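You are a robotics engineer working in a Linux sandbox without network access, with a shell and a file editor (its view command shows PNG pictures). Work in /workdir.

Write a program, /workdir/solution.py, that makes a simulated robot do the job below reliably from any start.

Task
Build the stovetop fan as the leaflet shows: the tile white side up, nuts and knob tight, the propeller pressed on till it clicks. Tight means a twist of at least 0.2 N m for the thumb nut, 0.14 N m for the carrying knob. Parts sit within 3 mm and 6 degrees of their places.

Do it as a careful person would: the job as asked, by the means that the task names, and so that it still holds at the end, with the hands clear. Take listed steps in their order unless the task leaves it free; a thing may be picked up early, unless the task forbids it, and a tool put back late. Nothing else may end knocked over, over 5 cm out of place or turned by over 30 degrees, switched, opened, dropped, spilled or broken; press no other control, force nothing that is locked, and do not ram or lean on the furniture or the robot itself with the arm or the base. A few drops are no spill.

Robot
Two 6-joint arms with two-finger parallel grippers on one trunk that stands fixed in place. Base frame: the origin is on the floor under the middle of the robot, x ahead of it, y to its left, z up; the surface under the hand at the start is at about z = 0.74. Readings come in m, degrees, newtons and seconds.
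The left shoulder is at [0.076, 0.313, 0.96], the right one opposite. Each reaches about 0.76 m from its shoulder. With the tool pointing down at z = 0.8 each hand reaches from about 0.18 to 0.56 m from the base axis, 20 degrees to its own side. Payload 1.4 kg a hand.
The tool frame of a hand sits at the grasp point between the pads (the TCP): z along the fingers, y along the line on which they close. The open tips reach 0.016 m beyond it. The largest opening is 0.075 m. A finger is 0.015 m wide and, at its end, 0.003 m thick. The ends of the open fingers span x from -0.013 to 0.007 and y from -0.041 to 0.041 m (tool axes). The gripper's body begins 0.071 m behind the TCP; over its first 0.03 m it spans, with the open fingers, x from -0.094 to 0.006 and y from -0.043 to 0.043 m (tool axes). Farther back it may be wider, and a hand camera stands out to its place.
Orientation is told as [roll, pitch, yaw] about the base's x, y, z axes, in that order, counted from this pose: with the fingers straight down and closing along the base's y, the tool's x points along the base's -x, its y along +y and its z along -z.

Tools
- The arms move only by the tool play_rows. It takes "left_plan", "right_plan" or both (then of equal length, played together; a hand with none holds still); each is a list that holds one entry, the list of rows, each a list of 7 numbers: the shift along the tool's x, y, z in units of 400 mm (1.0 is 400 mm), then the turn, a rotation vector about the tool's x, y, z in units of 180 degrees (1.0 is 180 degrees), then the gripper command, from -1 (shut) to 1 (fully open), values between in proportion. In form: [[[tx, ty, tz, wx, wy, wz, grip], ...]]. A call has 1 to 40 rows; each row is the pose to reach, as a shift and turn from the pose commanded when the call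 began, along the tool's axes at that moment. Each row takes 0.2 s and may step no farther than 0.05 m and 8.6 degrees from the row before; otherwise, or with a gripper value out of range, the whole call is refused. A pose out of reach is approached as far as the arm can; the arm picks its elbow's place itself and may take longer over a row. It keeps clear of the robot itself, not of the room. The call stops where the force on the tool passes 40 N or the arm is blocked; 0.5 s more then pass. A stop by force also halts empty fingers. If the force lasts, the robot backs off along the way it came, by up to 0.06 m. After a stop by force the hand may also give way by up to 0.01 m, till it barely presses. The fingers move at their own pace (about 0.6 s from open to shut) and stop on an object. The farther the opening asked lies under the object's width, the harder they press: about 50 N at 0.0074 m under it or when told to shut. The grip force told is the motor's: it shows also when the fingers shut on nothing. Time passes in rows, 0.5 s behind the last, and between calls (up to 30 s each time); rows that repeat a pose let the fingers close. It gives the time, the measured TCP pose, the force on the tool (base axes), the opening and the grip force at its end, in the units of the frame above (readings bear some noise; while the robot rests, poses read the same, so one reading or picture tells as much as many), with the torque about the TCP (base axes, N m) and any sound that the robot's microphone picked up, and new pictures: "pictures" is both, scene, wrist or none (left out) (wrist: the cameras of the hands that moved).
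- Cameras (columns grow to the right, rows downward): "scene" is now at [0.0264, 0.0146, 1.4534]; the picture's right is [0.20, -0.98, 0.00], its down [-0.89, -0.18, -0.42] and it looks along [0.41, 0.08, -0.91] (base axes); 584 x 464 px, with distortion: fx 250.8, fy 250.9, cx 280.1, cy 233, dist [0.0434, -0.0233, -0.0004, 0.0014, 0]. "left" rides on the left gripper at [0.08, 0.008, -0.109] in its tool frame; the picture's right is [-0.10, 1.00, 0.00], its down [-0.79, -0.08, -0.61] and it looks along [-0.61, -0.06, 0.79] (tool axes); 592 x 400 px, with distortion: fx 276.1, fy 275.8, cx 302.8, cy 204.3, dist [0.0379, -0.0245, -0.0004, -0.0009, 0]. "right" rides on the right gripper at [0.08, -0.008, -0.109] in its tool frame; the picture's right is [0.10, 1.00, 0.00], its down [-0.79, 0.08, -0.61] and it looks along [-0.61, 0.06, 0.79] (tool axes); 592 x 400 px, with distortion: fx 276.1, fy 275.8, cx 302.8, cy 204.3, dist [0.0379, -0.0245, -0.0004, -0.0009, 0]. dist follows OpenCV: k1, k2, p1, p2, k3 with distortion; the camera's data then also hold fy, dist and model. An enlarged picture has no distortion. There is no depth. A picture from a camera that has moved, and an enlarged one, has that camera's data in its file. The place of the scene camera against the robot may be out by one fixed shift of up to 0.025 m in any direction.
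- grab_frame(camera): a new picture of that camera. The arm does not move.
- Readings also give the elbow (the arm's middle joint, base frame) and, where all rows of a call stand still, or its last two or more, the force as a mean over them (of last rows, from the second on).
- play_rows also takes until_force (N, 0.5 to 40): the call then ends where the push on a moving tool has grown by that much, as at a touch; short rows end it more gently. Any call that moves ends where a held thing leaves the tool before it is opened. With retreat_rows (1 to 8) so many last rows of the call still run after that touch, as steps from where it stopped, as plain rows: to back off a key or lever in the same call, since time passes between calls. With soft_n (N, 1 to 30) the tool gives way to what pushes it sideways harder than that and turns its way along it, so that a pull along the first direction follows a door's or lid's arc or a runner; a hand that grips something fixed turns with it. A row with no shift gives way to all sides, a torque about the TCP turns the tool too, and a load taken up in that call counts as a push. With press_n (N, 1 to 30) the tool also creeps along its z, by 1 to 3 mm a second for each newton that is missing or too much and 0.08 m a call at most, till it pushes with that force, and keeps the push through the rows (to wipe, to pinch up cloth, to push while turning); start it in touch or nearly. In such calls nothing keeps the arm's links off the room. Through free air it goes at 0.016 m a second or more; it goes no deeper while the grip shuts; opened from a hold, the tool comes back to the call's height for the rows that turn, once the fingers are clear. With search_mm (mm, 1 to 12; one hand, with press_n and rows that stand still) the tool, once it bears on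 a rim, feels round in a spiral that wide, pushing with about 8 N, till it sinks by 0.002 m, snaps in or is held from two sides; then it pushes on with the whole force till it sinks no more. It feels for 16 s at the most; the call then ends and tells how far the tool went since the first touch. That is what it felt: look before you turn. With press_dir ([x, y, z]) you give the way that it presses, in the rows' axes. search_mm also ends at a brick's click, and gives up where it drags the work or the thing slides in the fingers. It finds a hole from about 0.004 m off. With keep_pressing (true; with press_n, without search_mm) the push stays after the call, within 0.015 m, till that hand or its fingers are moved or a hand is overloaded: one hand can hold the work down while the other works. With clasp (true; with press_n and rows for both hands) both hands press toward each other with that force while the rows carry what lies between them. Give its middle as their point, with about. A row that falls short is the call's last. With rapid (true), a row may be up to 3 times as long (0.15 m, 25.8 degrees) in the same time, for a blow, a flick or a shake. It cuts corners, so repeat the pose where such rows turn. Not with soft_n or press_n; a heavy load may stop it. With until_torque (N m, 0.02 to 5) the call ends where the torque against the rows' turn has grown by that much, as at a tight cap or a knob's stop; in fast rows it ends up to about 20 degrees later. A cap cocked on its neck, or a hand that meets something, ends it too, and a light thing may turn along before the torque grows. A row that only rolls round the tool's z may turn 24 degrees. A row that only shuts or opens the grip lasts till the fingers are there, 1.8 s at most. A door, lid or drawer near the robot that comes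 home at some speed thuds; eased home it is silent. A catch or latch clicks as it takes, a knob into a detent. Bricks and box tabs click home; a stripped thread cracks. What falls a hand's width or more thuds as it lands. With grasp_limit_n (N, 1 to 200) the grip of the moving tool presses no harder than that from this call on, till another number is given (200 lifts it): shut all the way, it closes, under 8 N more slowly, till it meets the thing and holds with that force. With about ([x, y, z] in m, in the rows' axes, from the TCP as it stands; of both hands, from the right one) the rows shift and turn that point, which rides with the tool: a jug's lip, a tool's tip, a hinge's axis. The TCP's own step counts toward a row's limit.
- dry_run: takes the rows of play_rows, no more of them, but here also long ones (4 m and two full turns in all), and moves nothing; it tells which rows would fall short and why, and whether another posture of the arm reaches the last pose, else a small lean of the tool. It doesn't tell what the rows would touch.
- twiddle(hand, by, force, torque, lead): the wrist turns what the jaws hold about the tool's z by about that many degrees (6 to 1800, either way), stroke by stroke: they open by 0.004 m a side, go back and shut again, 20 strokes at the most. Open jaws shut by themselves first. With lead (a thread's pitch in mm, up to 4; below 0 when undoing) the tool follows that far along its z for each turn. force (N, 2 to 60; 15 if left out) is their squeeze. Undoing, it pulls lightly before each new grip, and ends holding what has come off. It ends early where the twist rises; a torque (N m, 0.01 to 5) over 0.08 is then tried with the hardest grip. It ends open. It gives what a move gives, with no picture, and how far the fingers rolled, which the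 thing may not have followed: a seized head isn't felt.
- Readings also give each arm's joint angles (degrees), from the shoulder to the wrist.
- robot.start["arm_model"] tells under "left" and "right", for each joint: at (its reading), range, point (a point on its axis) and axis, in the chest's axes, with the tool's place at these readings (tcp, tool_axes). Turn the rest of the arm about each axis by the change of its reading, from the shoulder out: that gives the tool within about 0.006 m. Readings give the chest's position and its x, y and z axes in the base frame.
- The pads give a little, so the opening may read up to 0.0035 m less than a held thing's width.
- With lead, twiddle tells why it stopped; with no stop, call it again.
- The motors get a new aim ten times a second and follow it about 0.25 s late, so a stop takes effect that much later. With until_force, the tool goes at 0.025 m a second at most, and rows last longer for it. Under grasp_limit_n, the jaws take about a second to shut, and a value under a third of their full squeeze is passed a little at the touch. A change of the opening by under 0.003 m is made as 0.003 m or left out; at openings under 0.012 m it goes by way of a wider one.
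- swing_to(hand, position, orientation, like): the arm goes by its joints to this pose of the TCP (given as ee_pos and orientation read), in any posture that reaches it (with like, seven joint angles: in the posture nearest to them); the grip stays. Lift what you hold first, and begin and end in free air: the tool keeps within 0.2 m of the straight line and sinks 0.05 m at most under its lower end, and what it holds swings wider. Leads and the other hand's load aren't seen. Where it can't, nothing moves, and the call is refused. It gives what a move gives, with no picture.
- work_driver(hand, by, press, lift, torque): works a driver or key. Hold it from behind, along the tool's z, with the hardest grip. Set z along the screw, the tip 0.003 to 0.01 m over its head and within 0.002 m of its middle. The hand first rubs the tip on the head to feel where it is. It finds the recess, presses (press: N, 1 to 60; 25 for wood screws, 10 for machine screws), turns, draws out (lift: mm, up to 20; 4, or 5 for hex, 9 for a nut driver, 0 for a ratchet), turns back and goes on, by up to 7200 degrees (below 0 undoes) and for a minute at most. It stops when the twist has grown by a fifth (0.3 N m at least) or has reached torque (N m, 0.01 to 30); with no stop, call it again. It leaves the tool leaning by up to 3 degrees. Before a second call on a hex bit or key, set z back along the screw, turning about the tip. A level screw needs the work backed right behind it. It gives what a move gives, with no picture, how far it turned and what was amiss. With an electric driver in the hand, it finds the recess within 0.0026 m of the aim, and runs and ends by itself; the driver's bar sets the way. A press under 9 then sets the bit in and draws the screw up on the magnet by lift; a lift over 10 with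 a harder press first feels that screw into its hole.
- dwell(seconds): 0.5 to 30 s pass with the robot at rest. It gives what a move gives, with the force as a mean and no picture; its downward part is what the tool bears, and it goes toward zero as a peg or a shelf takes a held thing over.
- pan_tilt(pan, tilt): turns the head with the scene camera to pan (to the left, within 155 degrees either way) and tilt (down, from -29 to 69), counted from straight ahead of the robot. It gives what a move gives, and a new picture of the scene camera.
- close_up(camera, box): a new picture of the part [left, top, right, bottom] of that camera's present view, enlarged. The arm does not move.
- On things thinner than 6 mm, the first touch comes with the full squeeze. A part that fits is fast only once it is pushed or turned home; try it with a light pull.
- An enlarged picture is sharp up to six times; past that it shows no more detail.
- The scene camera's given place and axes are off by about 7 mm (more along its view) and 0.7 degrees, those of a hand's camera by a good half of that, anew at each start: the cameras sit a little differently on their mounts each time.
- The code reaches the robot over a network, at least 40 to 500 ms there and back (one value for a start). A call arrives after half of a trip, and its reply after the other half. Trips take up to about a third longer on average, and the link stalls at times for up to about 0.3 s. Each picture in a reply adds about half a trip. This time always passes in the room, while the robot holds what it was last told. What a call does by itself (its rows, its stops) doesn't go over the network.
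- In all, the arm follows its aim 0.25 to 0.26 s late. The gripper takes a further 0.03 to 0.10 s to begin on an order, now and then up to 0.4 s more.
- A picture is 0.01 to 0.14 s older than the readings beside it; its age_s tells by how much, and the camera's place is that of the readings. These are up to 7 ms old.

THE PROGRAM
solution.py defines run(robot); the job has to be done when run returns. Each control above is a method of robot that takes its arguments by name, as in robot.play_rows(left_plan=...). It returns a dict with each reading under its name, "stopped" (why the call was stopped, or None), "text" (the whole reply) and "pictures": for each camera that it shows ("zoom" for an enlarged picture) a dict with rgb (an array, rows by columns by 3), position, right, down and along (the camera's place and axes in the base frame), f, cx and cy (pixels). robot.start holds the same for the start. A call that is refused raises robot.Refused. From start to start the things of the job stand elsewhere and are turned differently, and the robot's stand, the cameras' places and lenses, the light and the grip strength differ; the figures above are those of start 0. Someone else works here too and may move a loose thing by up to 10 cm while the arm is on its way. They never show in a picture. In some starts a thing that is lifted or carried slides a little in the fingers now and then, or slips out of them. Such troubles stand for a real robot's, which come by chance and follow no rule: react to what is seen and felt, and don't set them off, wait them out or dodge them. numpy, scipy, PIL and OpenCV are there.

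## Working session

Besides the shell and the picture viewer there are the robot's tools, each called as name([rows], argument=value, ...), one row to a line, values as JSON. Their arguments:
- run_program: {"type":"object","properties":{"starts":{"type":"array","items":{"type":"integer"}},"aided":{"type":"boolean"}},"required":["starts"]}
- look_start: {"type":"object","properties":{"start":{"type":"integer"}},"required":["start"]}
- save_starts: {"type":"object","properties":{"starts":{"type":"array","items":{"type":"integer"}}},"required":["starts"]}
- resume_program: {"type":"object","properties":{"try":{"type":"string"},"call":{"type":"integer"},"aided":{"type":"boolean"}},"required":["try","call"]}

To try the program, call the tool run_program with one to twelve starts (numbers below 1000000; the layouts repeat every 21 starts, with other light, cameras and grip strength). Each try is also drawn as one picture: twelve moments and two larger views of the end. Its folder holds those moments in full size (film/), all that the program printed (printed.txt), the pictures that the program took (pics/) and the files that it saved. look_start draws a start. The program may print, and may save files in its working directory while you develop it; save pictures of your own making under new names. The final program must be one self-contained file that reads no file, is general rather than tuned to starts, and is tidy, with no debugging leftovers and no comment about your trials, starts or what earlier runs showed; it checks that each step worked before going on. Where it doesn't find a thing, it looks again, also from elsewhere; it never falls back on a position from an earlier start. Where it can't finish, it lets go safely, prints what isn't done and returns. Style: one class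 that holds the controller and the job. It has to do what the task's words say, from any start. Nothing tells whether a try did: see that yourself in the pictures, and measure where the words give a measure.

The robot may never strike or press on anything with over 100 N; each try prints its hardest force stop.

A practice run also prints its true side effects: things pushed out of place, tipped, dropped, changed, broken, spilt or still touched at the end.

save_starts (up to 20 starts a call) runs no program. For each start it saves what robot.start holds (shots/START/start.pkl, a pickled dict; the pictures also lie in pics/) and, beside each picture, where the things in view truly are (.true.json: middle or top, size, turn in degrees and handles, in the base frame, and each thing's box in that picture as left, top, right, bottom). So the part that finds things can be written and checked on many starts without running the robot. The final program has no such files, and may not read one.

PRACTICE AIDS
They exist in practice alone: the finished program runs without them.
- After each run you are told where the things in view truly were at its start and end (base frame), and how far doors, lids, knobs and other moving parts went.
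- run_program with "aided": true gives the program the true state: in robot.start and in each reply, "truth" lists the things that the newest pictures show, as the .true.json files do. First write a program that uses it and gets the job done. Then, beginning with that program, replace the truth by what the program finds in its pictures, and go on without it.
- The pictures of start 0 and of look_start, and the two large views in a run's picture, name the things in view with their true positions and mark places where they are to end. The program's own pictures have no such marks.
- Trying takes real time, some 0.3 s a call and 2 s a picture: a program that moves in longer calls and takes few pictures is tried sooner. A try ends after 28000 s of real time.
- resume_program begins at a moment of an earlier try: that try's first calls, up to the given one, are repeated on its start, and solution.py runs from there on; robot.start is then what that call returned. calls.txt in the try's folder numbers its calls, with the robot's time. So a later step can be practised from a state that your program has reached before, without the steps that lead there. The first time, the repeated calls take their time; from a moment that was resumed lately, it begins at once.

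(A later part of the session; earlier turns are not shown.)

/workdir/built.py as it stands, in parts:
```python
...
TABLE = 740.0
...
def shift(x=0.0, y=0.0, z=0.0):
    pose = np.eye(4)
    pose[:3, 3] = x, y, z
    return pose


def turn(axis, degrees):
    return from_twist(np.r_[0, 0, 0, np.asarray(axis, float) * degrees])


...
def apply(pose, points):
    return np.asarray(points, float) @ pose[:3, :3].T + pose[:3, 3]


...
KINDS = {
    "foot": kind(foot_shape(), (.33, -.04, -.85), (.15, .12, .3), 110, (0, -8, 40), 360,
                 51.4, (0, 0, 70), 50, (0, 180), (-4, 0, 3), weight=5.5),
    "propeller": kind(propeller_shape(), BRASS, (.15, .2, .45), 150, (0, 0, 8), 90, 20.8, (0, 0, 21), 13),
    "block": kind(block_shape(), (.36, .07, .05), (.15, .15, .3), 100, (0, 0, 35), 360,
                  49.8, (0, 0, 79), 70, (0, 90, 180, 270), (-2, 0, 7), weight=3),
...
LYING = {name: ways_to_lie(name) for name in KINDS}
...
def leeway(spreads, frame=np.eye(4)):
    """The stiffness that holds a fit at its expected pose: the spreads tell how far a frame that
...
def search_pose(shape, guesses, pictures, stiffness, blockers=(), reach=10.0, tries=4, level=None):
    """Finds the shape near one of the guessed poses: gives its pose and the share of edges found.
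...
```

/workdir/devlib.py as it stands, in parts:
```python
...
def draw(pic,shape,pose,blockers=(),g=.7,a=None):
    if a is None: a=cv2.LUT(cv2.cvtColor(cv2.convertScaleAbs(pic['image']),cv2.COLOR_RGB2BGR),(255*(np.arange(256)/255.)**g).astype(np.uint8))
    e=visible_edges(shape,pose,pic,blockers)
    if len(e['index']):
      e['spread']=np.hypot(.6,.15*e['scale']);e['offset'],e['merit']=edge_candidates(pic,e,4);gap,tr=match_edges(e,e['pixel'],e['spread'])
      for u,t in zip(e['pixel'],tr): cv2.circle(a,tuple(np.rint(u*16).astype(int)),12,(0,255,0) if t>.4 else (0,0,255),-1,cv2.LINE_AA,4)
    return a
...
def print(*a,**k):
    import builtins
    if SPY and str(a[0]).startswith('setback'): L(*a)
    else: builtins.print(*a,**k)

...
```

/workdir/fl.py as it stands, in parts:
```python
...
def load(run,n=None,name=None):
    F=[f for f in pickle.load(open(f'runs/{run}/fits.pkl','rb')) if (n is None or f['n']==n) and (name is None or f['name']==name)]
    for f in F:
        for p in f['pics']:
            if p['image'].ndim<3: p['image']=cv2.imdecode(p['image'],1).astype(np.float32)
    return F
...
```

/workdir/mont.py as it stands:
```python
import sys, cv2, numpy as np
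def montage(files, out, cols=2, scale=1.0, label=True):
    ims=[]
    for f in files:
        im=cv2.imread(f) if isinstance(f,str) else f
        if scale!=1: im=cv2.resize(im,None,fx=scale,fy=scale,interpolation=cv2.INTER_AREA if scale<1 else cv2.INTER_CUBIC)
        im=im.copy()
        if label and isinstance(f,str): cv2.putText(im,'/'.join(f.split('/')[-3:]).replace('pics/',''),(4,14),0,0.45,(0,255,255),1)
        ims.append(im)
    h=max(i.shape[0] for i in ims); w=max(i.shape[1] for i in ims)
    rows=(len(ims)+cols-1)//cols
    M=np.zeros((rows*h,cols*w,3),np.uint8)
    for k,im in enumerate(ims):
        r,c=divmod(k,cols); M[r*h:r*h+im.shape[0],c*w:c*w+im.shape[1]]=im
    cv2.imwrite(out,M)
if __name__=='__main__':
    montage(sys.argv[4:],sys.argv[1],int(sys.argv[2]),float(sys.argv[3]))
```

```bash
cd /workdir; R=runs/071_start5; grep -E "^\[(772|775|778|789) .*fit" $R/log.txt | cut -c1-140; python3 mont.py tmp/m.png 3 .8 $R/fits/0772_nut0.jpg $R/fits/0775_nut0.jpg $R/fits/0778_nut0.jpg $R/fits/0789_nut0.jpg $R/fits/0789_fan1.jpg $R/fits/0797_nut0.jpg
```

```text
[772 923s]   fit fan q=0.72 at [347.81  19.11 741.08] yaw -44.8 tilt 0.4 d [ 0.01  0.2   0.39 -0.06 -0.08  0.14]
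[772 923s]   fit nut q=0.74 at [305.32  62.3  845.95] yaw 16.9 tilt 1.3 d [-0.07  0.04 -0.01  0.06  0.04  0.  ]
[775 925s]   fit fan q=0.71 at [346.72  18.85 740.85] yaw -45.1 tilt 0.3 d [-0.59 -0.95 -0.24  0.03 -0.02 -0.24]
[775 925s]   fit nut q=0.49 at [305.82  60.29 841.95] yaw 16.8 tilt 0.6 d [-0.17 -0.19  0.11 -1.49 -0.74  0.04]
[775 925s]   fit nut q=0.68 at [302.24  64.15 844.53] yaw 16.8 tilt 8.3 d [-2.52  4.58  2.56  6.27  3.01 -0.23]
[775 925s]   fit nut q=0.72 at [299.26  68.15 844.73] yaw 17.6 tilt 19.3 d [-4.22  9.27  2.65 15.85  8.34 -0.51]
[778 931s]   fit fan q=0.71 at [348.43  17.71 741.25] yaw -44.7 tilt 0.3 d [ 2.01  0.4   0.4  -0.01 -0.02  0.39]
[778 931s]   fit nut q=0.72 at [304.81  63.04 847.77] yaw 17.4 tilt 0.8 d [-0.02 -0.21 -0.37 -0.92 -1.23 -0.23]
[789 938s]   fit fan q=0.68 at [347.94  18.02 740.75] yaw -44.7 tilt 0.3 d [-0.01  0.02 -0.01  0.03  0.03 -0.01]
[789 938s]   fit nut q=0.64 at [305.74  60.47 838.9 ] yaw 18.4 tilt 1.6 d [-0.26 -0.24 -0.02 -0.07  0.72  0.24]
```

View /workdir/tmp/m.png

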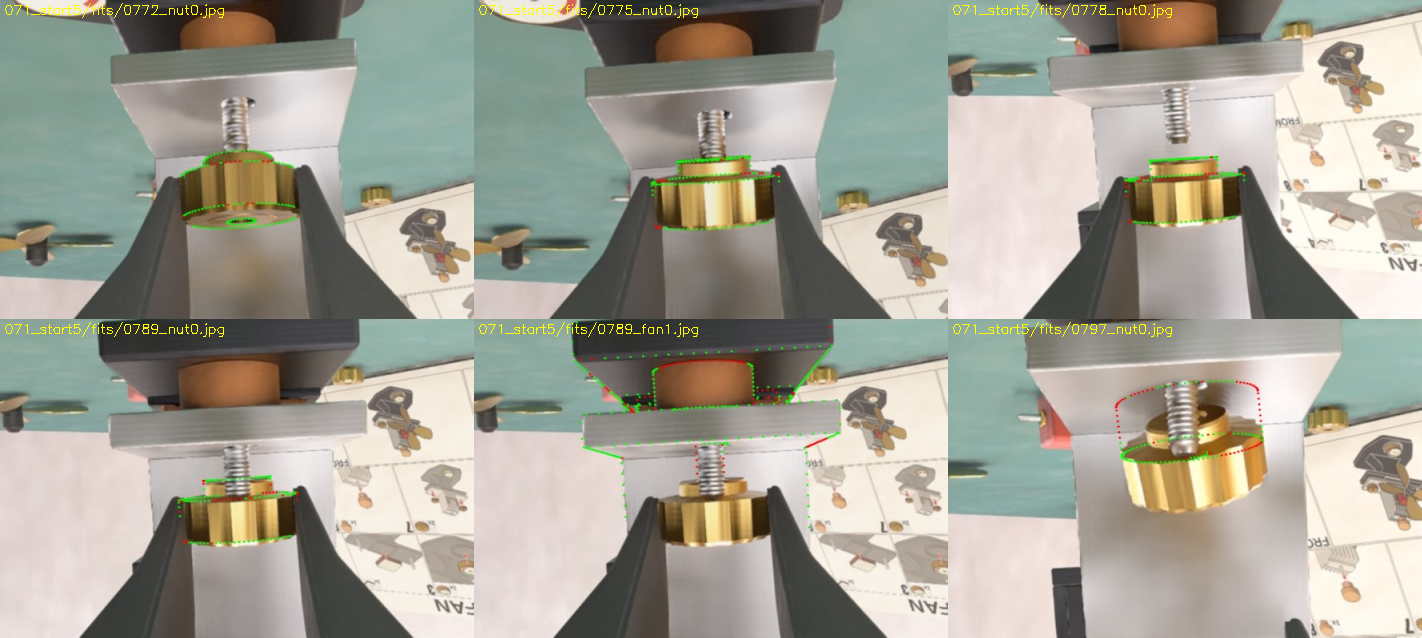

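```bash
cd /workdir; R=runs/071_start1; awk '/^\[598 /{f=1} f' $R/log.txt | grep -E "fit nut" | cut -c1-100 | awk '$6<400 || $7<400' | head -24; R=runs/071_start10; awk '/STEP 5/{f=1} f' $R/log.txt | grep -E "fit|PICK|mv|setback" | sed -E 's/sag.*//; s/ +/ /g' | cut -c1-150 | head -24
```

```text
[345 546s] mv l d [-29.8 25.7 -34.7 1.8 25.8 61.3] err [ 0.02 -0.56 0.61 0.61 0.22 -0.45] mm [-4.4 0.7 1.6] F [-4.2 0. 0. ] 
[347 548s] fit spacer q=0.88 at [694.12 298.95 740.2 ] yaw -0.4 tilt 0.5 d [ 3.65 -2.86 0.2 -0.07 -0.52 -0.4 ]
[348 548s] fit spacer- q=0.43 at [695.18 298.9 736.17] yaw 175.8 tilt 0.1 d [-14.08 3.74 -3.83 0. 0.12 -4.22]
[348 548s] PICK spacer ('left', 0, 45) [694.12 298.95]
[350 554s] mv l d [ 1.5 2.9 7.7 -36.7 -0.1 1.5] err [-0.13 0.06 -0.87 0.12 -0.24 -0.06] mm [4.1 0.8 4.6] F [0.8 0.1 0.7] 
[351 554s] fit spacer q=0.86 at [695.53 296.09 740.43] yaw -0.4 tilt 1.0 d [ 1.43 -2.85 0.22 -0.28 -0.42 -0. ]
[352 557s] mv l d [ 0.5 2.1 -0.1 -0.8 0.6 0.3] err [-0. 0.36 0.03 -0.28 -0.11 0.01] mm [-0.2 -0.3 -3.2] F [-0.4 -0.3 -0.4] 
[353 557s] fit spacer q=0.70 at [695.27 296.09 740.61] yaw -0.4 tilt 1.3 d [-0.26 0. 0.19 -0.17 -0.22 0. ]
[354 560s] mv l d [ 0. 7. -6.3 -0.8 0.1 -0. ] err [-0.02 -0.31 0.58 -0.46 -0.05 0.06] mm [-0.4 0. 0.6] F [ 0.1 0.9 -0.5] 
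[355 560s] fit spacer q=0.07 at [688.09 299.51 740.8 ] yaw -0.4 tilt 1.3 d [-7.19 3.37 0.37 0. 0. 0. ]
[355 560s] setback: the spacer is not between the fingers
[359 566s] mv l d [-0. -7.4 6.4 1. -0. -0. ] err [-0.09 0.56 -0.34 -0.12 -0.07 -0.07] mm [ 0.6 0.8 -3.3] F [ 2.9 0.4 -1.2] 
[360 571s] mv l d [-60.2 -69.5 50.4 54.3 0.1 0.1] err [-0.04 -0.5 -0.47 -0.11 0.84 1.05] mm [-0.2 3.3 3.5] F [ 0. -0.7 0.3] 
[369 571s] fit fan q=0.65 at [347.1 22.59 740.23] yaw -44.8 tilt 0.4 d [-1.02 0.76 0.34 -0.03 -0.3 0.2 ]
[370 571s] fit propeller q=0.83 at [655.66 -99.99 749.71] yaw -10.2 tilt 0.5 d [-21.74 2.05 9.71 -0.49 0.06 -58.2 ]
[371 571s] fit block q=0.41 at [820.81 175.13 739.1 ] yaw 7.4 tilt 2.3 d [ 27.94 35.04 -0.9 0.39 -3.42 -168.6 ]
[372 571s] fit block q=0.46 at [734.99 161.93 741.81] yaw -95.8 tilt 0.7 d [-24.12 -38.6 1.81 0.75 -0.34 88.24]
[373 571s] fit block q=0.82 at [736.09 172.39 741.81] yaw -95.4 tilt 0.4 d [15.81 38.87 1.81 0.45 0.14 88.62]
[374 571s] fit motor q=0.77 at [535.33 -81.67 737.33] yaw -78.1 tilt 0.2 d [-12.05 -15.33 -2.67 -0.1 0.22 101.85]
[375 571s] fit knob q=0.79 at [616.81 311.63 737.11] yaw 3.1 tilt 0.4 d [ 1.63 2.58 -2.89 0.21 -0.37 3.1 ]
[376 571s] fit nut q=0.82 at [ 506.63 -148.77 740.71] yaw 3.5 tilt 0.4 d [-1.73 0.04 0.71 0.22 -0.3 3.5 ]
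[377 571s] fit nut q=0.81 at [ 414.71 -193.57 739.95] yaw -2.7 tilt 0.3 d [-0.77 0.18 -0.05 0.35 0. -2.7 ]
[378 571s] fit spacer q=0.88 at [690.35 301.72 740.16] yaw 2.2 tilt 0.1 d [-1.32 -0.58 0.16 -0.02 -0.07 2.18]
[379 571s] fit spacer- q=0.56 at [890.26 204.86 734.56] yaw 169.3 tilt 0.1 d [-13.16 -0.14 -5.44 -0.01 0.13 -10.75]
```

```bash
cd /workdir; R=runs/071_start1; awk '/^\[598 /{f=1} f' $R/log.txt | grep -E "fit nut" | sed -E 's/ +/ /g' | cut -c1-80 | head -16; R2=runs/071_start10; ls $R/fits | grep nut | sed -n '/06[0-4]/p' | tr '\n' ' '; python3 mont.py tmp/m.png 3 .8 $R2/fits/0351_spacer0.jpg $R2/fits/0353_spacer0.jpg $R2/fits/0355_spacer0.jpg
```

```text
[616 1110s] fit nut q=0.37 at [ 366.02 -308. 740.74] yaw 1.9 tilt 0.2 d [-2.51 6
[617 1110s] fit nut q=0.16 at [850.47 458.11 739.95] yaw -0.7 tilt 0.0 d [-28.36
[618 1110s] fit nut q=0.18 at [848.92 445.2 739.98] yaw 1.5 tilt 0.1 d [-12.92 -
[619 1110s] fit nut q=0.19 at [852.28 425.09 739.94] yaw 0.8 tilt 0.0 d [-26.55 
[620 1110s] fit nut- q=0.30 at [846.83 462.39 739.91] yaw 121.9 tilt 0.2 d [ 25.
[621 1110s] fit nut- q=0.29 at [870.46 423.87 739.58] yaw -66.7 tilt 0.2 d [ 0.8
[622 1110s] fit nut- q=0.28 at [849.13 464.3 739.79] yaw 123.7 tilt 0.0 d [ -1.5
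[623 1110s] fit nut- q=0.26 at [860.25 424.07 740.98] yaw -110.9 tilt 0.1 d [-13
[624 1110s] fit nut-- q=0.12 at [884.53 482.64 739.93] yaw 0.8 tilt 0.1 d [ 3.42
[625 1110s] fit nut-- q=0.18 at [854.22 438.39 741.17] yaw 2.3 tilt 0.1 d [-25.8
[626 1110s] fit nut-- q=0.15 at [854.83 460.12 739.53] yaw -1.8 tilt 0.1 d [-1.2
[627 1110s] fit nut-- q=0.14 at [853.14 440.64 740.46] yaw 1.2 tilt 0.1 d [-1.93
[633 1144s] fit nut q=0.16 at [61.15 -1.73 94.33] yaw -0.2 tilt 1.6 d [ 1.15 -1.
[633 1144s] fit nut q=0.24 at [68.73 -0.63 86.97] yaw -0.5 tilt 6.5 d [ 8.73 -0.
[639 1165s] fit nut q=0.49 at [ 860.78 -626.11 740.5 ] yaw 2.5 tilt 0.4 d [ 7.93
[640 1165s] fit nut q=0.46 at [ 865.21 -625.27 740.34] yaw -1.6 tilt 0.5 d [-12.
0616_nut0.jpg 0617_nut0.jpg 0618_nut0.jpg 0619_nut0.jpg 0620_nut-0.jpg 0621_nut-0.jpg 0622_nut-0.jpg 0623_nut-0.jpg 0624_nut--0.jpg 0625_nut--0.jpg 0626_nut--0.jpg 0627_nut--0.jpg 0633_nut0.jpg 0633_nut1.jpg 0639_nut0.jpg 0640_nut0.jpg 0641_nut0.jpg 0642_nut0.jpg 0643_nut-0.jpg 0644_nut-0.jpg 0645_nut-0.jpg 0646_nut-0.jpg 0647_nut--0.jpg 0648_nut--0.jpg 0649_nut--0.jpg 1060_nut-0.jpg 1061_nut-0.jpg 1062_nut-0.jpg 1063_nut--0.jpg 1064_nut--0.jpg 
```

View /workdir/tmp/m.png

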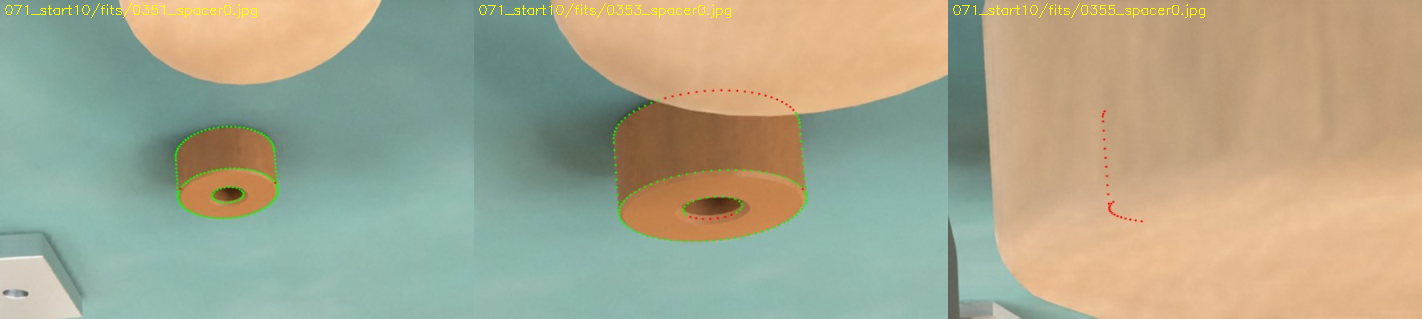

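```bash
cd /workdir; cat > tmp/f1.py <<'P'
import pickle,sys
exec(open('built.py').read())
np.set_printoptions(precision=2,suppress=True,linewidth=200)
exec(open('devlib.py').read().split('def draw(')[1].split('class Spy')[0].join(['def draw(','']))
from mont import montage
F=pickle.load(open('runs/071_start1/fits.pkl','rb'));ims=[]
for f in F:
    if f['name']=='nut' and (np.hypot(f['pose'][0,3]-370,f['pose'][1,3]+305)<30 or f['n'] in(617,639)) and len(ims)<6:
        p=f['pics'][0];pic=dict(p,image=cv2.imdecode(p['image'],1).astype(np.float32));eye=pic['pose'][:3,3];p0=apply(f['guess'],KINDS['nut'].middle);fits=[]
        for kind in LYING['nut']:
            point=eye+(p0-eye)*(TABLE+kind.middle[2]-eye[2])/(p0[2]-eye[2])
            guesses=[shift(*point)@turn(Z,yaw)@shift(*-kind.middle) for yaw in np.arange(0,max(kind.period,1),12)]
            fits.append(search_pose(kind.shape,guesses,[pic],leeway([50,50,4,.5,.5,10]),(),reach=8+kind.size/4,tries=8,level=TABLE))
        print(f['n'],[round(x[1],2) for x in fits],fits[1][0][:3,3]);ims.append(draw(pic,LYING['nut'][1].shape,fits[1][0]))
montage(ims,'tmp/m.png',3,.8)
P
python3 tmp/f1.py
```

```text
616 [np.float64(0.39), np.float64(0.74), np.float64(0.36)] [ 359.52 -305.13  749.88]
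617 [np.float64(0.17), np.float64(0.28), np.float64(0.16)] [846.18 462.07 739.74]
639 [np.float64(0.42), np.float64(0.36), np.float64(0.41)] [ 862.09 -597.67  747.07]
719 [np.float64(0.38), np.float64(0.74), np.float64(0.36)] [ 359.35 -304.97  750.24]
824 [np.float64(0.38), np.float64(0.74), np.float64(0.37)] [ 359.42 -305.07  750.01]
```

View /workdir/tmp/m.png

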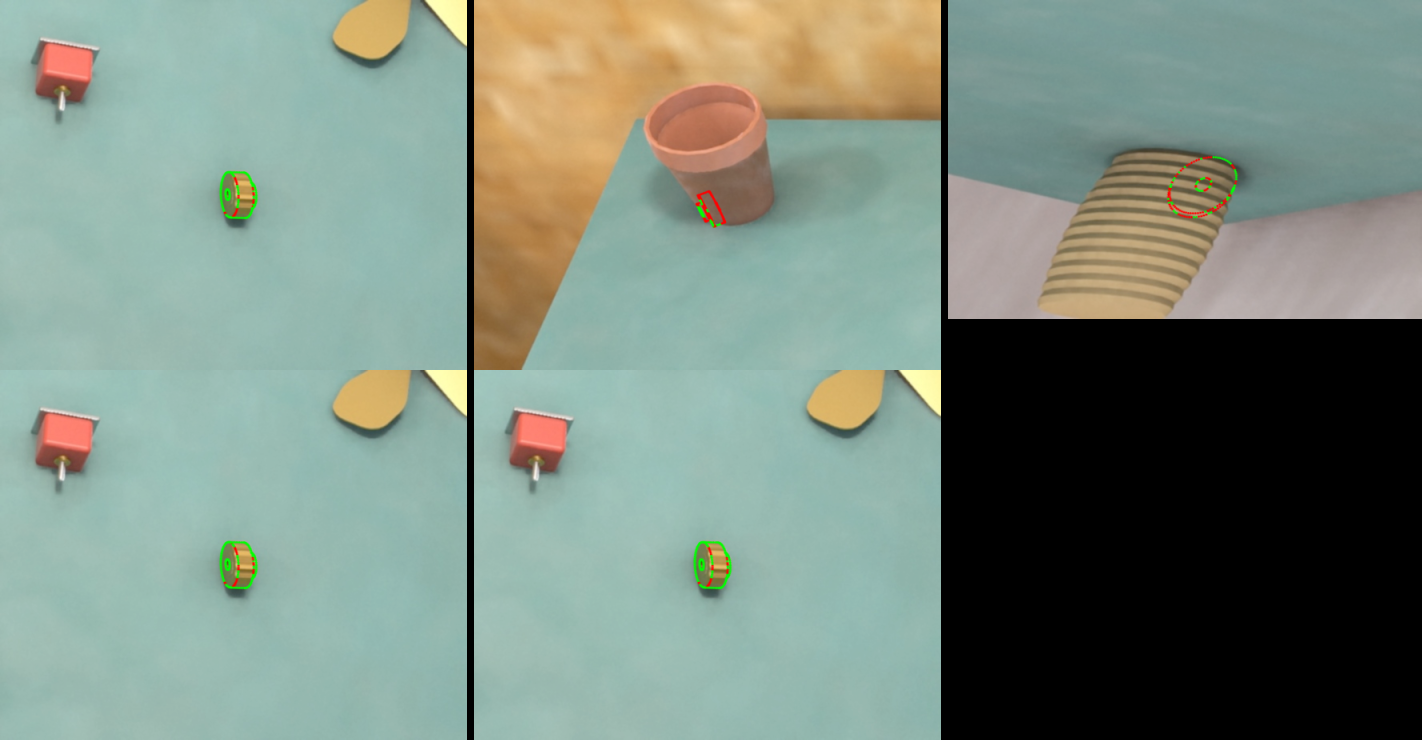

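```bash
cd /workdir; show(){ awk -v a=$2 -v b=$3 '{n=substr($1,2)+0} n>=a && n<=b' runs/071_start$1/log.txt | grep -E "$4" | sed -E 's/sag.*//; s/ +/ /g; s/mm \[[^]]*\]//' | cut -c1-135; echo; }; show 0 495 512 "fit|PICK|setback"; show 0 1205 1298 "fit knob|PICK|setback|mv l"| tail -32; show 3 165 181 "fit|PICK|setback|mv"
```

```text
[496 761s] fit fan q=0.64 at [354.03 25.49 740.82] yaw -45.0 tilt 0.5 d [ 0.01 0.02 0.04 0. -0.01 -0.02]
[496 761s] fit block q=0.47 at [362.26 23.02 848.37] yaw -52.7 tilt 1.0 d [-0.29 0.27 -0.08 -0.06 0.05 0.45]
[496 761s] fit block q=0.47 at [362.26 23.02 848.37] yaw -52.7 tilt 1.0 d [-0.29 0.27 -0.08 -0.06 0.05 0.45]
[498 765s] fit block q=0.80 at [363.77 19.21 848.01] yaw -53.6 tilt 2.9 d [-0.02 0.05 0.02 0.04 -0.01 0.08]
[500 765s] fit fan q=0.65 at [354.02 25.49 740.78] yaw -45.0 tilt 0.5 d [-0. -0. -0.04 -0. 0.02 0.02]
[500 765s] fit block q=0.45 at [362.94 18.59 847.58] yaw -54.0 tilt 2.9 d [-0.02 -1.03 -0.44 -0.35 -0.01 -0.42]
[500 765s] fit block q=0.46 at [362.95 18.59 847.57] yaw -54.0 tilt 2.9 d [-0.01 -1.03 -0.45 -0.36 -0.02 -0.42]
[502 768s] fit block q=0.80 at [363.42 19.06 847.91] yaw -53.7 tilt 2.8 d [ 0. 0.01 0.01 0. -0.01 -0. ]
[504 768s] fit fan q=0.65 at [353.96 25.48 740.81] yaw -45.0 tilt 0.5 d [-0.04 -0.05 0.02 0. -0.02 -0.01]
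[504 768s] fit block q=0.47 at [363.89 19.14 848.01] yaw -53.6 tilt 2.9 d [ 0.22 0.42 0.09 -0.05 -0.13 0.11]
[504 768s] fit block q=0.47 at [363.89 19.14 848.01] yaw -53.6 tilt 2.9 d [ 0.22 0.42 0.09 -0.05 -0.13 0.11]
[506 772s] fit block q=0.79 at [360.44 22.47 847.23] yaw -53.6 tilt 2.1 d [ 0.02 0.03 -0.03 0.02 0.01 0. ]
[508 772s] fit fan q=0.65 at [353.97 25.46 740.88] yaw -45.1 tilt 0.5 d [ 0.02 -0.01 0.08 0.02 0.01 -0.03]
[508 772s] fit block q=0.49 at [360.57 23.24 847.26] yaw -52.9 tilt 1.8 d [-0.53 0.57 0.05 0.03 0.3 0.66]
[508 772s] fit block q=0.49 at [360.57 23.24 847.26] yaw -52.9 tilt 1.8 d [-0.53 0.57 0.05 0.03 0.3 0.66]
[510 776s] fit block q=0.80 at [361.19 22.04 847.43] yaw -54.2 tilt 2.2 d [ 0.04 -0.04 -0. -0.03 -0.03 -0.04]
[512 776s] fit fan q=0.65 at [354. 25.46 740.93] yaw -45.0 tilt 0.5 d [0.03 0.02 0.04 0. 0.01 0.01]
[512 776s] fit block q=0.45 at [360.38 22.04 847.66] yaw -53.5 tilt 2.0 d [-0.47 -0.66 0.24 0.08 0.22 0.7 ]
[512 776s] fit block q=0.45 at [360.38 22.04 847.66] yaw -53.5 tilt 2.0 d [-0.47 -0.66 0.24 0.08 0.22 0.7 ]
[512 776s] setback: the block does not show at the fan

[1269 2198s] mv l d [-0. -7.7 3.4 4.2 -0. -0. ] err [ 0.03 0.08 -0.26 -0.12 0.04 -0. ]  F [ 0. 0.2 -0.7] 
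[1270 2198s] fit knob q=0.68 at [547.14 439.93 740.57] yaw 1.0 tilt 0.7 d [ 4.28 0.29 0.57 0.53 -0.45 0. ]
[1270 2198s] PICK knob ('left', 15, 10) [547.14 439.93]
[1272 2205s] mv l d [ 0.3 26.8 -66.6 75.9 0.6 -0.4] err [-0.06 -0.63 0.01 0.14 -0.07 -0.49]  F [-5. -1.2 -0.9] 
[1273 2205s] fit knob q=0.79 at [547.49 440.24 738.49] yaw 1.0 tilt 0.5 d [ 0.34 0.29 -2.08 -0.09 0.34 0. ]
[1274 2207s] mv l d [-0.1 2.8 -0.2 -1.5 -0.4 0.4] err [ 0.1 -0.55 0. 0.17 0.06 -0.21]  F [4.3 1.3 0.6] 
[1275 2207s] fit knob q=0.77 at [547.92 440.49 738.96] yaw 1.0 tilt 0.7 d [ 0.43 0.25 0.46 0.07 -0.29 0. ]
[1276 2210s] mv l d [-0.1 4.6 1.1 -5.4 -0. 0.2] err [ 0.11 -0.81 0.67 -0.23 0.07 -0.2 ]  F [-5.4 -1.2 -0.4] 
[1277 2210s] fit knob q=0.73 at [547.24 440.06 738.4 ] yaw 1.0 tilt 0.8 d [-0.69 -0.42 -0.56 0.12 -0.11 0. ]
[1278 2212s] mv l d [ 0. 0. 1.2 -1.1 0.2 0.3] err [-0.01 0.18 -0.37 0.5 -0.2 -0.14]  F [ 0.8 0.3 -0.8] 
[1279 2212s] fit knob q=0.72 at [547.7 440.05 738.82] yaw 1.0 tilt 0.9 d [ 0.46 -0.01 0.41 0.02 -0.13 0. ]
[1281 2214s] fit knob q=0.66 at [547.82 439.93 738.74] yaw 0.8 tilt 0.7 d [ 0.27 0.19 -0.16 0.54 -0.47 -0.02]
[1281 2214s] fit knob q=0.66 at [547.82 439.93 738.74] yaw 0.8 tilt 0.7 d [ 0.27 0.2 -0.16 0.55 -0.46 -0.03]
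[1281 2214s] fit knob q=0.66 at [547.82 439.93 738.74] yaw 0.8 tilt 0.7 d [ 0.27 0.2 -0.16 0.55 -0.46 -0.03]
[1282 2217s] mv l knob d [ 0. -3.7 -4.3 8. 0. 0. ] err [ 0. -0.02 1.31 -0.77 -0.07 -0.04]  F [-0.3 -0.4 -0.6] 
[1283 2217s] fit knob q=0.69 at [542.87 438.16 783.2 ] yaw 0.8 tilt 0.5 d [-0.01 0. -0.04 -0.11 0.33 0.05]
[1284 2225s] mv l knob d [ 59.5 -30.4 15.4 14.9 -0.8 -2.1] err [-0.43 -0.49 -0.34 0.35 -0.48 -0.57]  F [ 0.4 -0.5 -0.3] 
[1286 2225s] fit knob q=0.59 at [355.15 21.01 953.83] yaw -61.2 tilt 0.7 d [ 0.02 -0.04 -0. 0.07 -0.18 -0.03]
[1286 2225s] fit knob q=0.59 at [355.15 21.02 953.84] yaw -61.2 tilt 0.8 d [ 0.01 -0.04 0.01 0.07 -0.23 -0.03]
[1286 2225s] fit knob q=0.60 at [355.13 21.07 953.88] yaw -61.2 tilt 0.6 d [-0.04 -0.02 0.05 0.19 -0.12 0.03]
[1287 2229s] mv l knob d [ 0.5 0.3 4.2 -3.9 0.3 0.5] err [-0.43 -0.17 -0.33 0.31 -0.32 -0.34]  F [-0.3 -0.3 0.1] 
[1289 2229s] fit knob q=0.60 at [354.75 19.99 936.71] yaw -61.1 tilt 0.7 d [-0.03 0. -0. -0.1 -0.14 0.06]
[1290 2232s] mv l knob d [ 0.7 0.9 0. 0. 0. -2.8] err [-0.22 -0.82 -0.03 -0.07 -0.09 -0.28]  F [ 0.5 -1. 0.3] 
[1292 2232s] fit knob q=0.57 at [354.25 18.61 936.4 ] yaw -64.8 tilt 0.3 d [ 0.05 -0.01 -0.09 0.01 0.12 -0.03]
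[1293 2235s] mv l knob d [ 0. 0.9 0. 0. -1. -2.6] err [-0.06 -0.17 0.01 0.01 -0.28 -0.39]  F [0. 0. 0.7] 
[1295 2235s] fit knob q=0.47 at [352.87 17.53 931.69] yaw -67.9 tilt 0.9 d [-0.1 0.02 0.19 0.01 -0.06 -0.03]
[1295 2235s] fit knob q=0.47 at [352.79 17.66 931.88] yaw -67.9 tilt 0.9 d [-0.25 -0. 0.38 -0. -0.06 -0.03]
[1295 2235s] fit knob q=0.36 at [353.13 14.83 932.25] yaw -68.1 tilt 17.6 d [ 2.5 -0.75 0.75 4.4 -17.12 0.12]
[1296 2238s] mv l knob d [ 0. 0. 0. 0. 0. -1.1] err [-0.01 0.03 -0.09 0.08 0.04 -0.14]  F [-0.2 0. -0.2] 
[1298 2238s] fit knob q=0.43 at [353.87 18.25 931.96] yaw -69.1 tilt 0.7 d [-0.06 -0.04 0.07 -0.03 -0.01 0. ]
[1298 2238s] setback: the knob does not show between the fingers

[165 293s] fit block q=0.71 at [502.3 159.71 776.46] yaw -113.2 tilt 0.9 d [ 0.16 -0.13 0.02 -0.03 -0.14 0.04]
[166 295s] mv l block d [ 0.4 2.1 3.4 -4.5 0.7 1.1] err [-0.26 -0.78 0.41 -0.33 -0.38 -0.48]  F [ 0.6 0. -2.2] 
[167 298s] mv l block d [ 0.3 1.4 0.8 -1.5 0.4 0.5] err [-0.19 -0.3 -0.33 0.04 0.01 -0.09]  F [-1.3 0.2 -1.9] 
[170 303s] mv l d [ 0.8 -1.9 -5.6 7.8 0. 0.9] err [-0.32 0.36 0.48 -0.46 -0.08 -0.55]  F [-0.8 0.8 -0.8] 
[171 303s] fit block q=0.64 at [504.23 161.76 739.36] yaw -112.5 tilt 0.4 d [-1.47 0.23 -0.64 -0.26 0.35 0.05]
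[171 303s] PICK foot ('left', 180, 60) [607.65 -12.57]
[173 314s] mv l d [ -1.5 11.7 -3.1 -52.3 -65.5 -123.9] err [ 0.4 0.13 -0.37 0.18 0.86 0.63]  F [-3.6 0.7 0.1] 
[174 314s] fit foot q=0.59 at [609.72 -12.28 740.53] yaw 104.4 tilt 0.9 d [-0.26 -2.07 1.06 -0.96 0.08 -0.82]
[175 316s] mv l d [-0.6 2. -0.5 -0.7 -1.6 -1.8] err [ 0.3 0.07 -0.38 0.34 0.36 0.01]  F [ 0. -0.5 -0.4] 
[176 316s] fit foot q=0.55 at [610.83 -13.16 740.82] yaw 105.2 tilt 0.5 d [-1.13 -0.86 0.27 1.07 0.42 0.84]
[177 319s] mv l d [ 1.3 5.1 -2.4 -4.6 1.4 2.5] err [ 0.04 0.18 -0.7 0.59 -0.59 -0.16]  F [-0.3 -0.1 -0.3] 
[178 319s] fit foot q=0.57 at [608.61 -15.13 740.67] yaw 105.1 tilt 0.5 d [-1.31 2.66 -0.17 -0.62 -0.18 -0.16]
[179 321s] mv l d [ 0.2 0. 0. 0.8 0.4 -0.4] err [ 0.01 -0.08 0.12 0.06 -0.16 0.13]  F [-3.9 1.1 -0.9] 
[180 321s] fit foot q=0.54 at [608.4 -15.56 741. ] yaw 105.0 tilt 0.6 d [-0.36 0.32 0.33 -0.02 0.05 -0.03]
[181 324s] setback: the fingers do not hold the foot
```

```bash
cd /workdir; R=runs/071_start0; python3 mont.py tmp/m.png 3 .8 $R/fits/0512_block0.jpg $R/fits/1219_knob0.jpg $R/fits/1298_knob0.jpg runs/071_start3/fits/0180_foot0.jpg runs/071_start2/fits/0315_tile0.jpg runs/071_start5/fits/0389_tile0.jpg; show(){ awk -v a=$2 -v b=$3 '{n=substr($1,2)+0} n>=a && n<=b' runs/071_start$1/log.txt | grep -E "$4" | sed -E 's/sag.*//; s/ +/ /g; s/mm \[[^]]*\]//' | cut -c1-135; echo; }; show 0 468 490 "fit block|PICK|WATCH"; show 0 1205 1219 "fit|PICK"; show 2 280 315 "WATCH|MEAS|PICK"; show 5 350 389 "WATCH|MEAS|PICK"; python3 -c "
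import pickle
for k in pickle.load(open('runs/071_start3/kd.pkl','rb')):
    if 179<k[0]<184: print(k[0],k[-2:])"
```

```text
[468 739s] fit block q=0.66 at [356.12 20.87 849.32] yaw -49.9 tilt 0.9 d [ 0.77 -0.31 -0.29 -0.11 -0.25 -1.36]
[468 739s] WATCH block [ 2. -1.29 4.98] tilt [ 0.5 -0.2] yaw -1.7 q 0.77 fan [355.7 21.9 741.6] [ 0.9 -0.7]
[470 742s] fit block q=0.78 at [355.29 21.23 849.68] yaw -47.3 tilt 0.8 d [ 0.06 -0.08 0.01 -0.09 -0.04 -0.09]
[472 742s] fit block q=0.74 at [354.89 22.58 849.67] yaw -45.4 tilt 0.7 d [-1.27 0.62 0.01 -0.02 0.34 1.9 ]
[472 742s] WATCH block [ 0.67 -1.36 5.07] tilt [0.8 0. ] yaw 1.5 q 0.78 fan [356.6 20. 741.6] [ 1.3 -0.6]
[474 745s] fit block q=0.78 at [356.76 21.8 849.98] yaw -48.7 tilt 0.5 d [-0.02 0.02 -0.03 0.05 0.04 -0. ]
[476 745s] fit block q=0.68 at [355.85 21.42 850.14] yaw -47.9 tilt 0.7 d [-0.32 -0.93 0.17 -0.15 -0.15 0.73]
[476 745s] WATCH block [ 0.9 -0.81 5.53] tilt [ 0.6 -0.3] yaw 0.9 q 0.78 fan [357.5 20.8 741.4] [ 1.1 -0.5]
[478 748s] fit block q=0.77 at [357.91 22.48 850.33] yaw -49.5 tilt 0.6 d [ 0.04 0.02 -0.03 0. 0. -0.01]
[480 748s] fit block q=0.66 at [357.12 23.16 850.18] yaw -47.7 tilt 0.4 d [-1.04 -0.16 -0.15 -0.08 0.24 1.75]
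[480 748s] WATCH block [0.1 0.34 5.76] tilt [ 0.8 -0.5] yaw 1.8 q 0.77 fan [358.7 19.9 741.6] [ 1.4 -0.4]
[482 751s] fit block q=0.79 at [358.94 22.3 850.53] yaw -51.1 tilt 0.8 d [-0.13 0.03 0.04 0.01 0.03 0.09]
[484 751s] fit block q=0.55 at [356.86 21.64 850.8 ] yaw -49.9 tilt 0.8 d [-0.79 -2.03 0.29 0.14 0.15 1.18]
[484 751s] WATCH block [ 0.11 -1.02 6.21] tilt [ 0.8 -0.8] yaw 1.4 q 0.79 fan [360.7 20.2 741.3] [ 1.5 -0.5]
[486 755s] fit block q=0.80 at [360.19 23.08 850.22] yaw -52.4 tilt 1.1 d [ 0.1 -0.02 -0.03 0. -0.06 -0.06]
[488 755s] fit block q=0.50 at [358.95 22.99 851. ] yaw -50.8 tilt 1.0 d [-0.67 -1.03 0.8 0.13 0.34 1.59]
[488 755s] fit block q=0.51 at [359.57 22.79 850.91] yaw -51.4 tilt 1.1 d [-0.14 -0.67 0.7 0.09 0.14 0.93]
[488 755s] WATCH block [ 0.11 -0.22 6.59] tilt [ 0.9 -1.4] yaw 1.0 q 0.80 fan [361.3 20.2 740.7] [ 1.6 -0.6]
[490 758s] fit block q=0.80 at [361.77 23.17 848.12] yaw -53.2 tilt 1.0 d [-0.01 -0. -0.02 -0. 0.03 -0.03]

[1208 2110s] fit knob q=0.74 at [686.2 483.54 742.45] yaw 1.9 tilt 1.1 d [ 9.79 3.03 0.4 -0.03 -0.07 -0. ]
[1208 2110s] PICK knob ('left', 15, 50) [686.2 483.54]
[1211 2119s] fit knob q=0.70 at [683.91 485.07 740.9 ] yaw 1.9 tilt 1.1 d [-2.26 1.6 -1.52 0.25 0.08 0. ]
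[1213 2121s] fit knob q=0.66 at [683.74 484.62 740.83] yaw 1.9 tilt 1.2 d [-0.19 -0.45 -0.06 0.13 0.03 0. ]
[1215 2124s] fit knob q=0.49 at [683.45 485.01 740.25] yaw 1.9 tilt 1.2 d [-0.29 0.39 -0.58 0.09 -0.04 0. ]
[1217 2126s] fit knob q=0.48 at [683.89 484.73 740.39] yaw 1.9 tilt 1.2 d [ 0.44 -0.29 0.13 0.1 0.09 0. ]
[1219 2129s] fit knob q=0.45 at [683.92 484.29 740.43] yaw 1.9 tilt 1.2 d [ 0.01 -0.44 0.05 0.02 0.01 0. ]

[281 484s] WATCH tile [1.91 2.38 4.72] tilt [-0.6 0.2] yaw 0.5 q 0.87 fan [345.8 17.6 741.7] [-0.4 -0.6]
[284 487s] WATCH tile [1.79 0.64 4.68] tilt [-0.6 0.8] yaw 0.4 q 0.87 fan [346.4 18. 741.7] [-0.4 -0.5]
[287 490s] WATCH tile [-1.5 0.29 -2.53] tilt [0.4 0.7] yaw 0.3 q 0.87 fan [346.1 18.6 741.5] [-0.6 -0.6]
[289 490s] WATCH tile [1.06 2.85 2.58] tilt [-2.8 -2.5] yaw 0.3 q 0.87 fan [346.2 18.6 741.4] [-0.6 -0.5]
[292 493s] WATCH tile [-1.4 1.04 2. ] tilt [-4. -3.6] yaw -0.0 q 0.86 fan [345.4 17.3 741.4] [-0.5 -0.6]
[294 493s] WATCH tile [-1.44 1.05 2.01] tilt [-4.1 -3.6] yaw -0.0 q 0.85 fan [345.3 17.4 741.5] [-0.6 -0.6]
[297 497s] WATCH tile [-1.44 0.86 2.1 ] tilt [-4. -3.7] yaw -0.0 q 0.84 fan [345.1 17.2 741.4] [-0.6 -0.6]
[299 497s] WATCH tile [-1.49 0.8 2.13] tilt [-4. -3.7] yaw -0.1 q 0.84 fan [345.2 17.1 741.4] [-0.5 -0.6]
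[302 500s] WATCH tile [-1.57 -0.56 2.58] tilt [-4.7 -3.8] yaw -0.2 q 0.84 fan [344.6 16.9 741.1] [-0.6 -0.7]
[304 500s] WATCH tile [-1.56 -0.49 2.55] tilt [-4.8 -3.8] yaw -0.2 q 0.84 fan [344.5 16.9 741.3] [-0.6 -0.7]
[307 504s] WATCH tile [-1.65 -0.53 2.66] tilt [-4.7 -4.1] yaw -0.1 q 0.85 fan [344.7 16.6 741.4] [-0.4 -0.7]
[315 514s] MEASURE tile [-1.99 -0.29 0.44 0.08 -1.4 -0.24]

[352 480s] WATCH tile [-0.78 -0.1 4.18] tilt [0.5 0.1] yaw 90.2 q 0.87 fan [347.3 20.3 741.5] [-0.9 -0.4]
[355 482s] WATCH tile [-0.08 -0.09 4.56] tilt [0.6 0. ] yaw 90.4 q 0.87 fan [347.8 20.5 741. ] [-0.8 -0.5]
[358 484s] WATCH tile [0.88 0. 4.18] tilt [0.1 0.1] yaw 90.2 q 0.87 fan [347.3 20.6 741.5] [-1. -0.4]
[361 486s] WATCH tile [-1.84 -0.31 -2.92] tilt [0.8 0.3] yaw 90.3 q 0.87 fan [346.9 20.3 741.3] [-1.1 -0.3]
[363 486s] WATCH tile [0.9 2.32 1.96] tilt [-2.5 -2.9] yaw 90.4 q 0.87 fan [346.8 20.4 741.4] [-1.1 -0.3]
[366 489s] WATCH tile [ 0.73 -0.34 1.71] tilt [-5.3 -4. ] yaw 89.9 q 0.87 fan [346.1 19.4 741.5] [-1.2 -0.5]
[368 489s] WATCH tile [ 0.78 -0.34 1.7 ] tilt [-5.4 -4.1] yaw 89.9 q 0.87 fan [346.1 19.4 741.5] [-1.1 -0.5]
[371 492s] WATCH tile [ 0.73 -0.36 1.89] tilt [-4.4 -4.1] yaw 89.9 q 0.87 fan [345.3 19.5 741.4] [-1.2 -0.6]
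[373 492s] WATCH tile [ 0.74 -0.37 1.78] tilt [-4.5 -4.1] yaw 89.8 q 0.88 fan [345.3 19.5 741.5] [-1.2 -0.5]
[376 494s] WATCH tile [-1.07 -0.23 1.29] tilt [-4.3 -4.1] yaw 90.2 q 0.88 fan [345. 19. 741.4] [-1.1 -0.6]
[378 494s] WATCH tile [-1.13 -0.22 1.33] tilt [-4.2 -4.1] yaw 90.2 q 0.88 fan [344.9 19. 741.4] [-1.1 -0.6]
[381 497s] WATCH tile [-1.05 -0.28 1.42] tilt [-4.5 -4.2] yaw 90.0 q 0.88 fan [343.3 18.5 741.6] [-1.1 -0.6]
[389 507s] MEASURE tile [-0.33 1.55 0.27 -0.98 -0.18 -0.29]

181 (55.5, 56.2)
182 (56.0, 56.2)
183 (0.1, 56.2)
```

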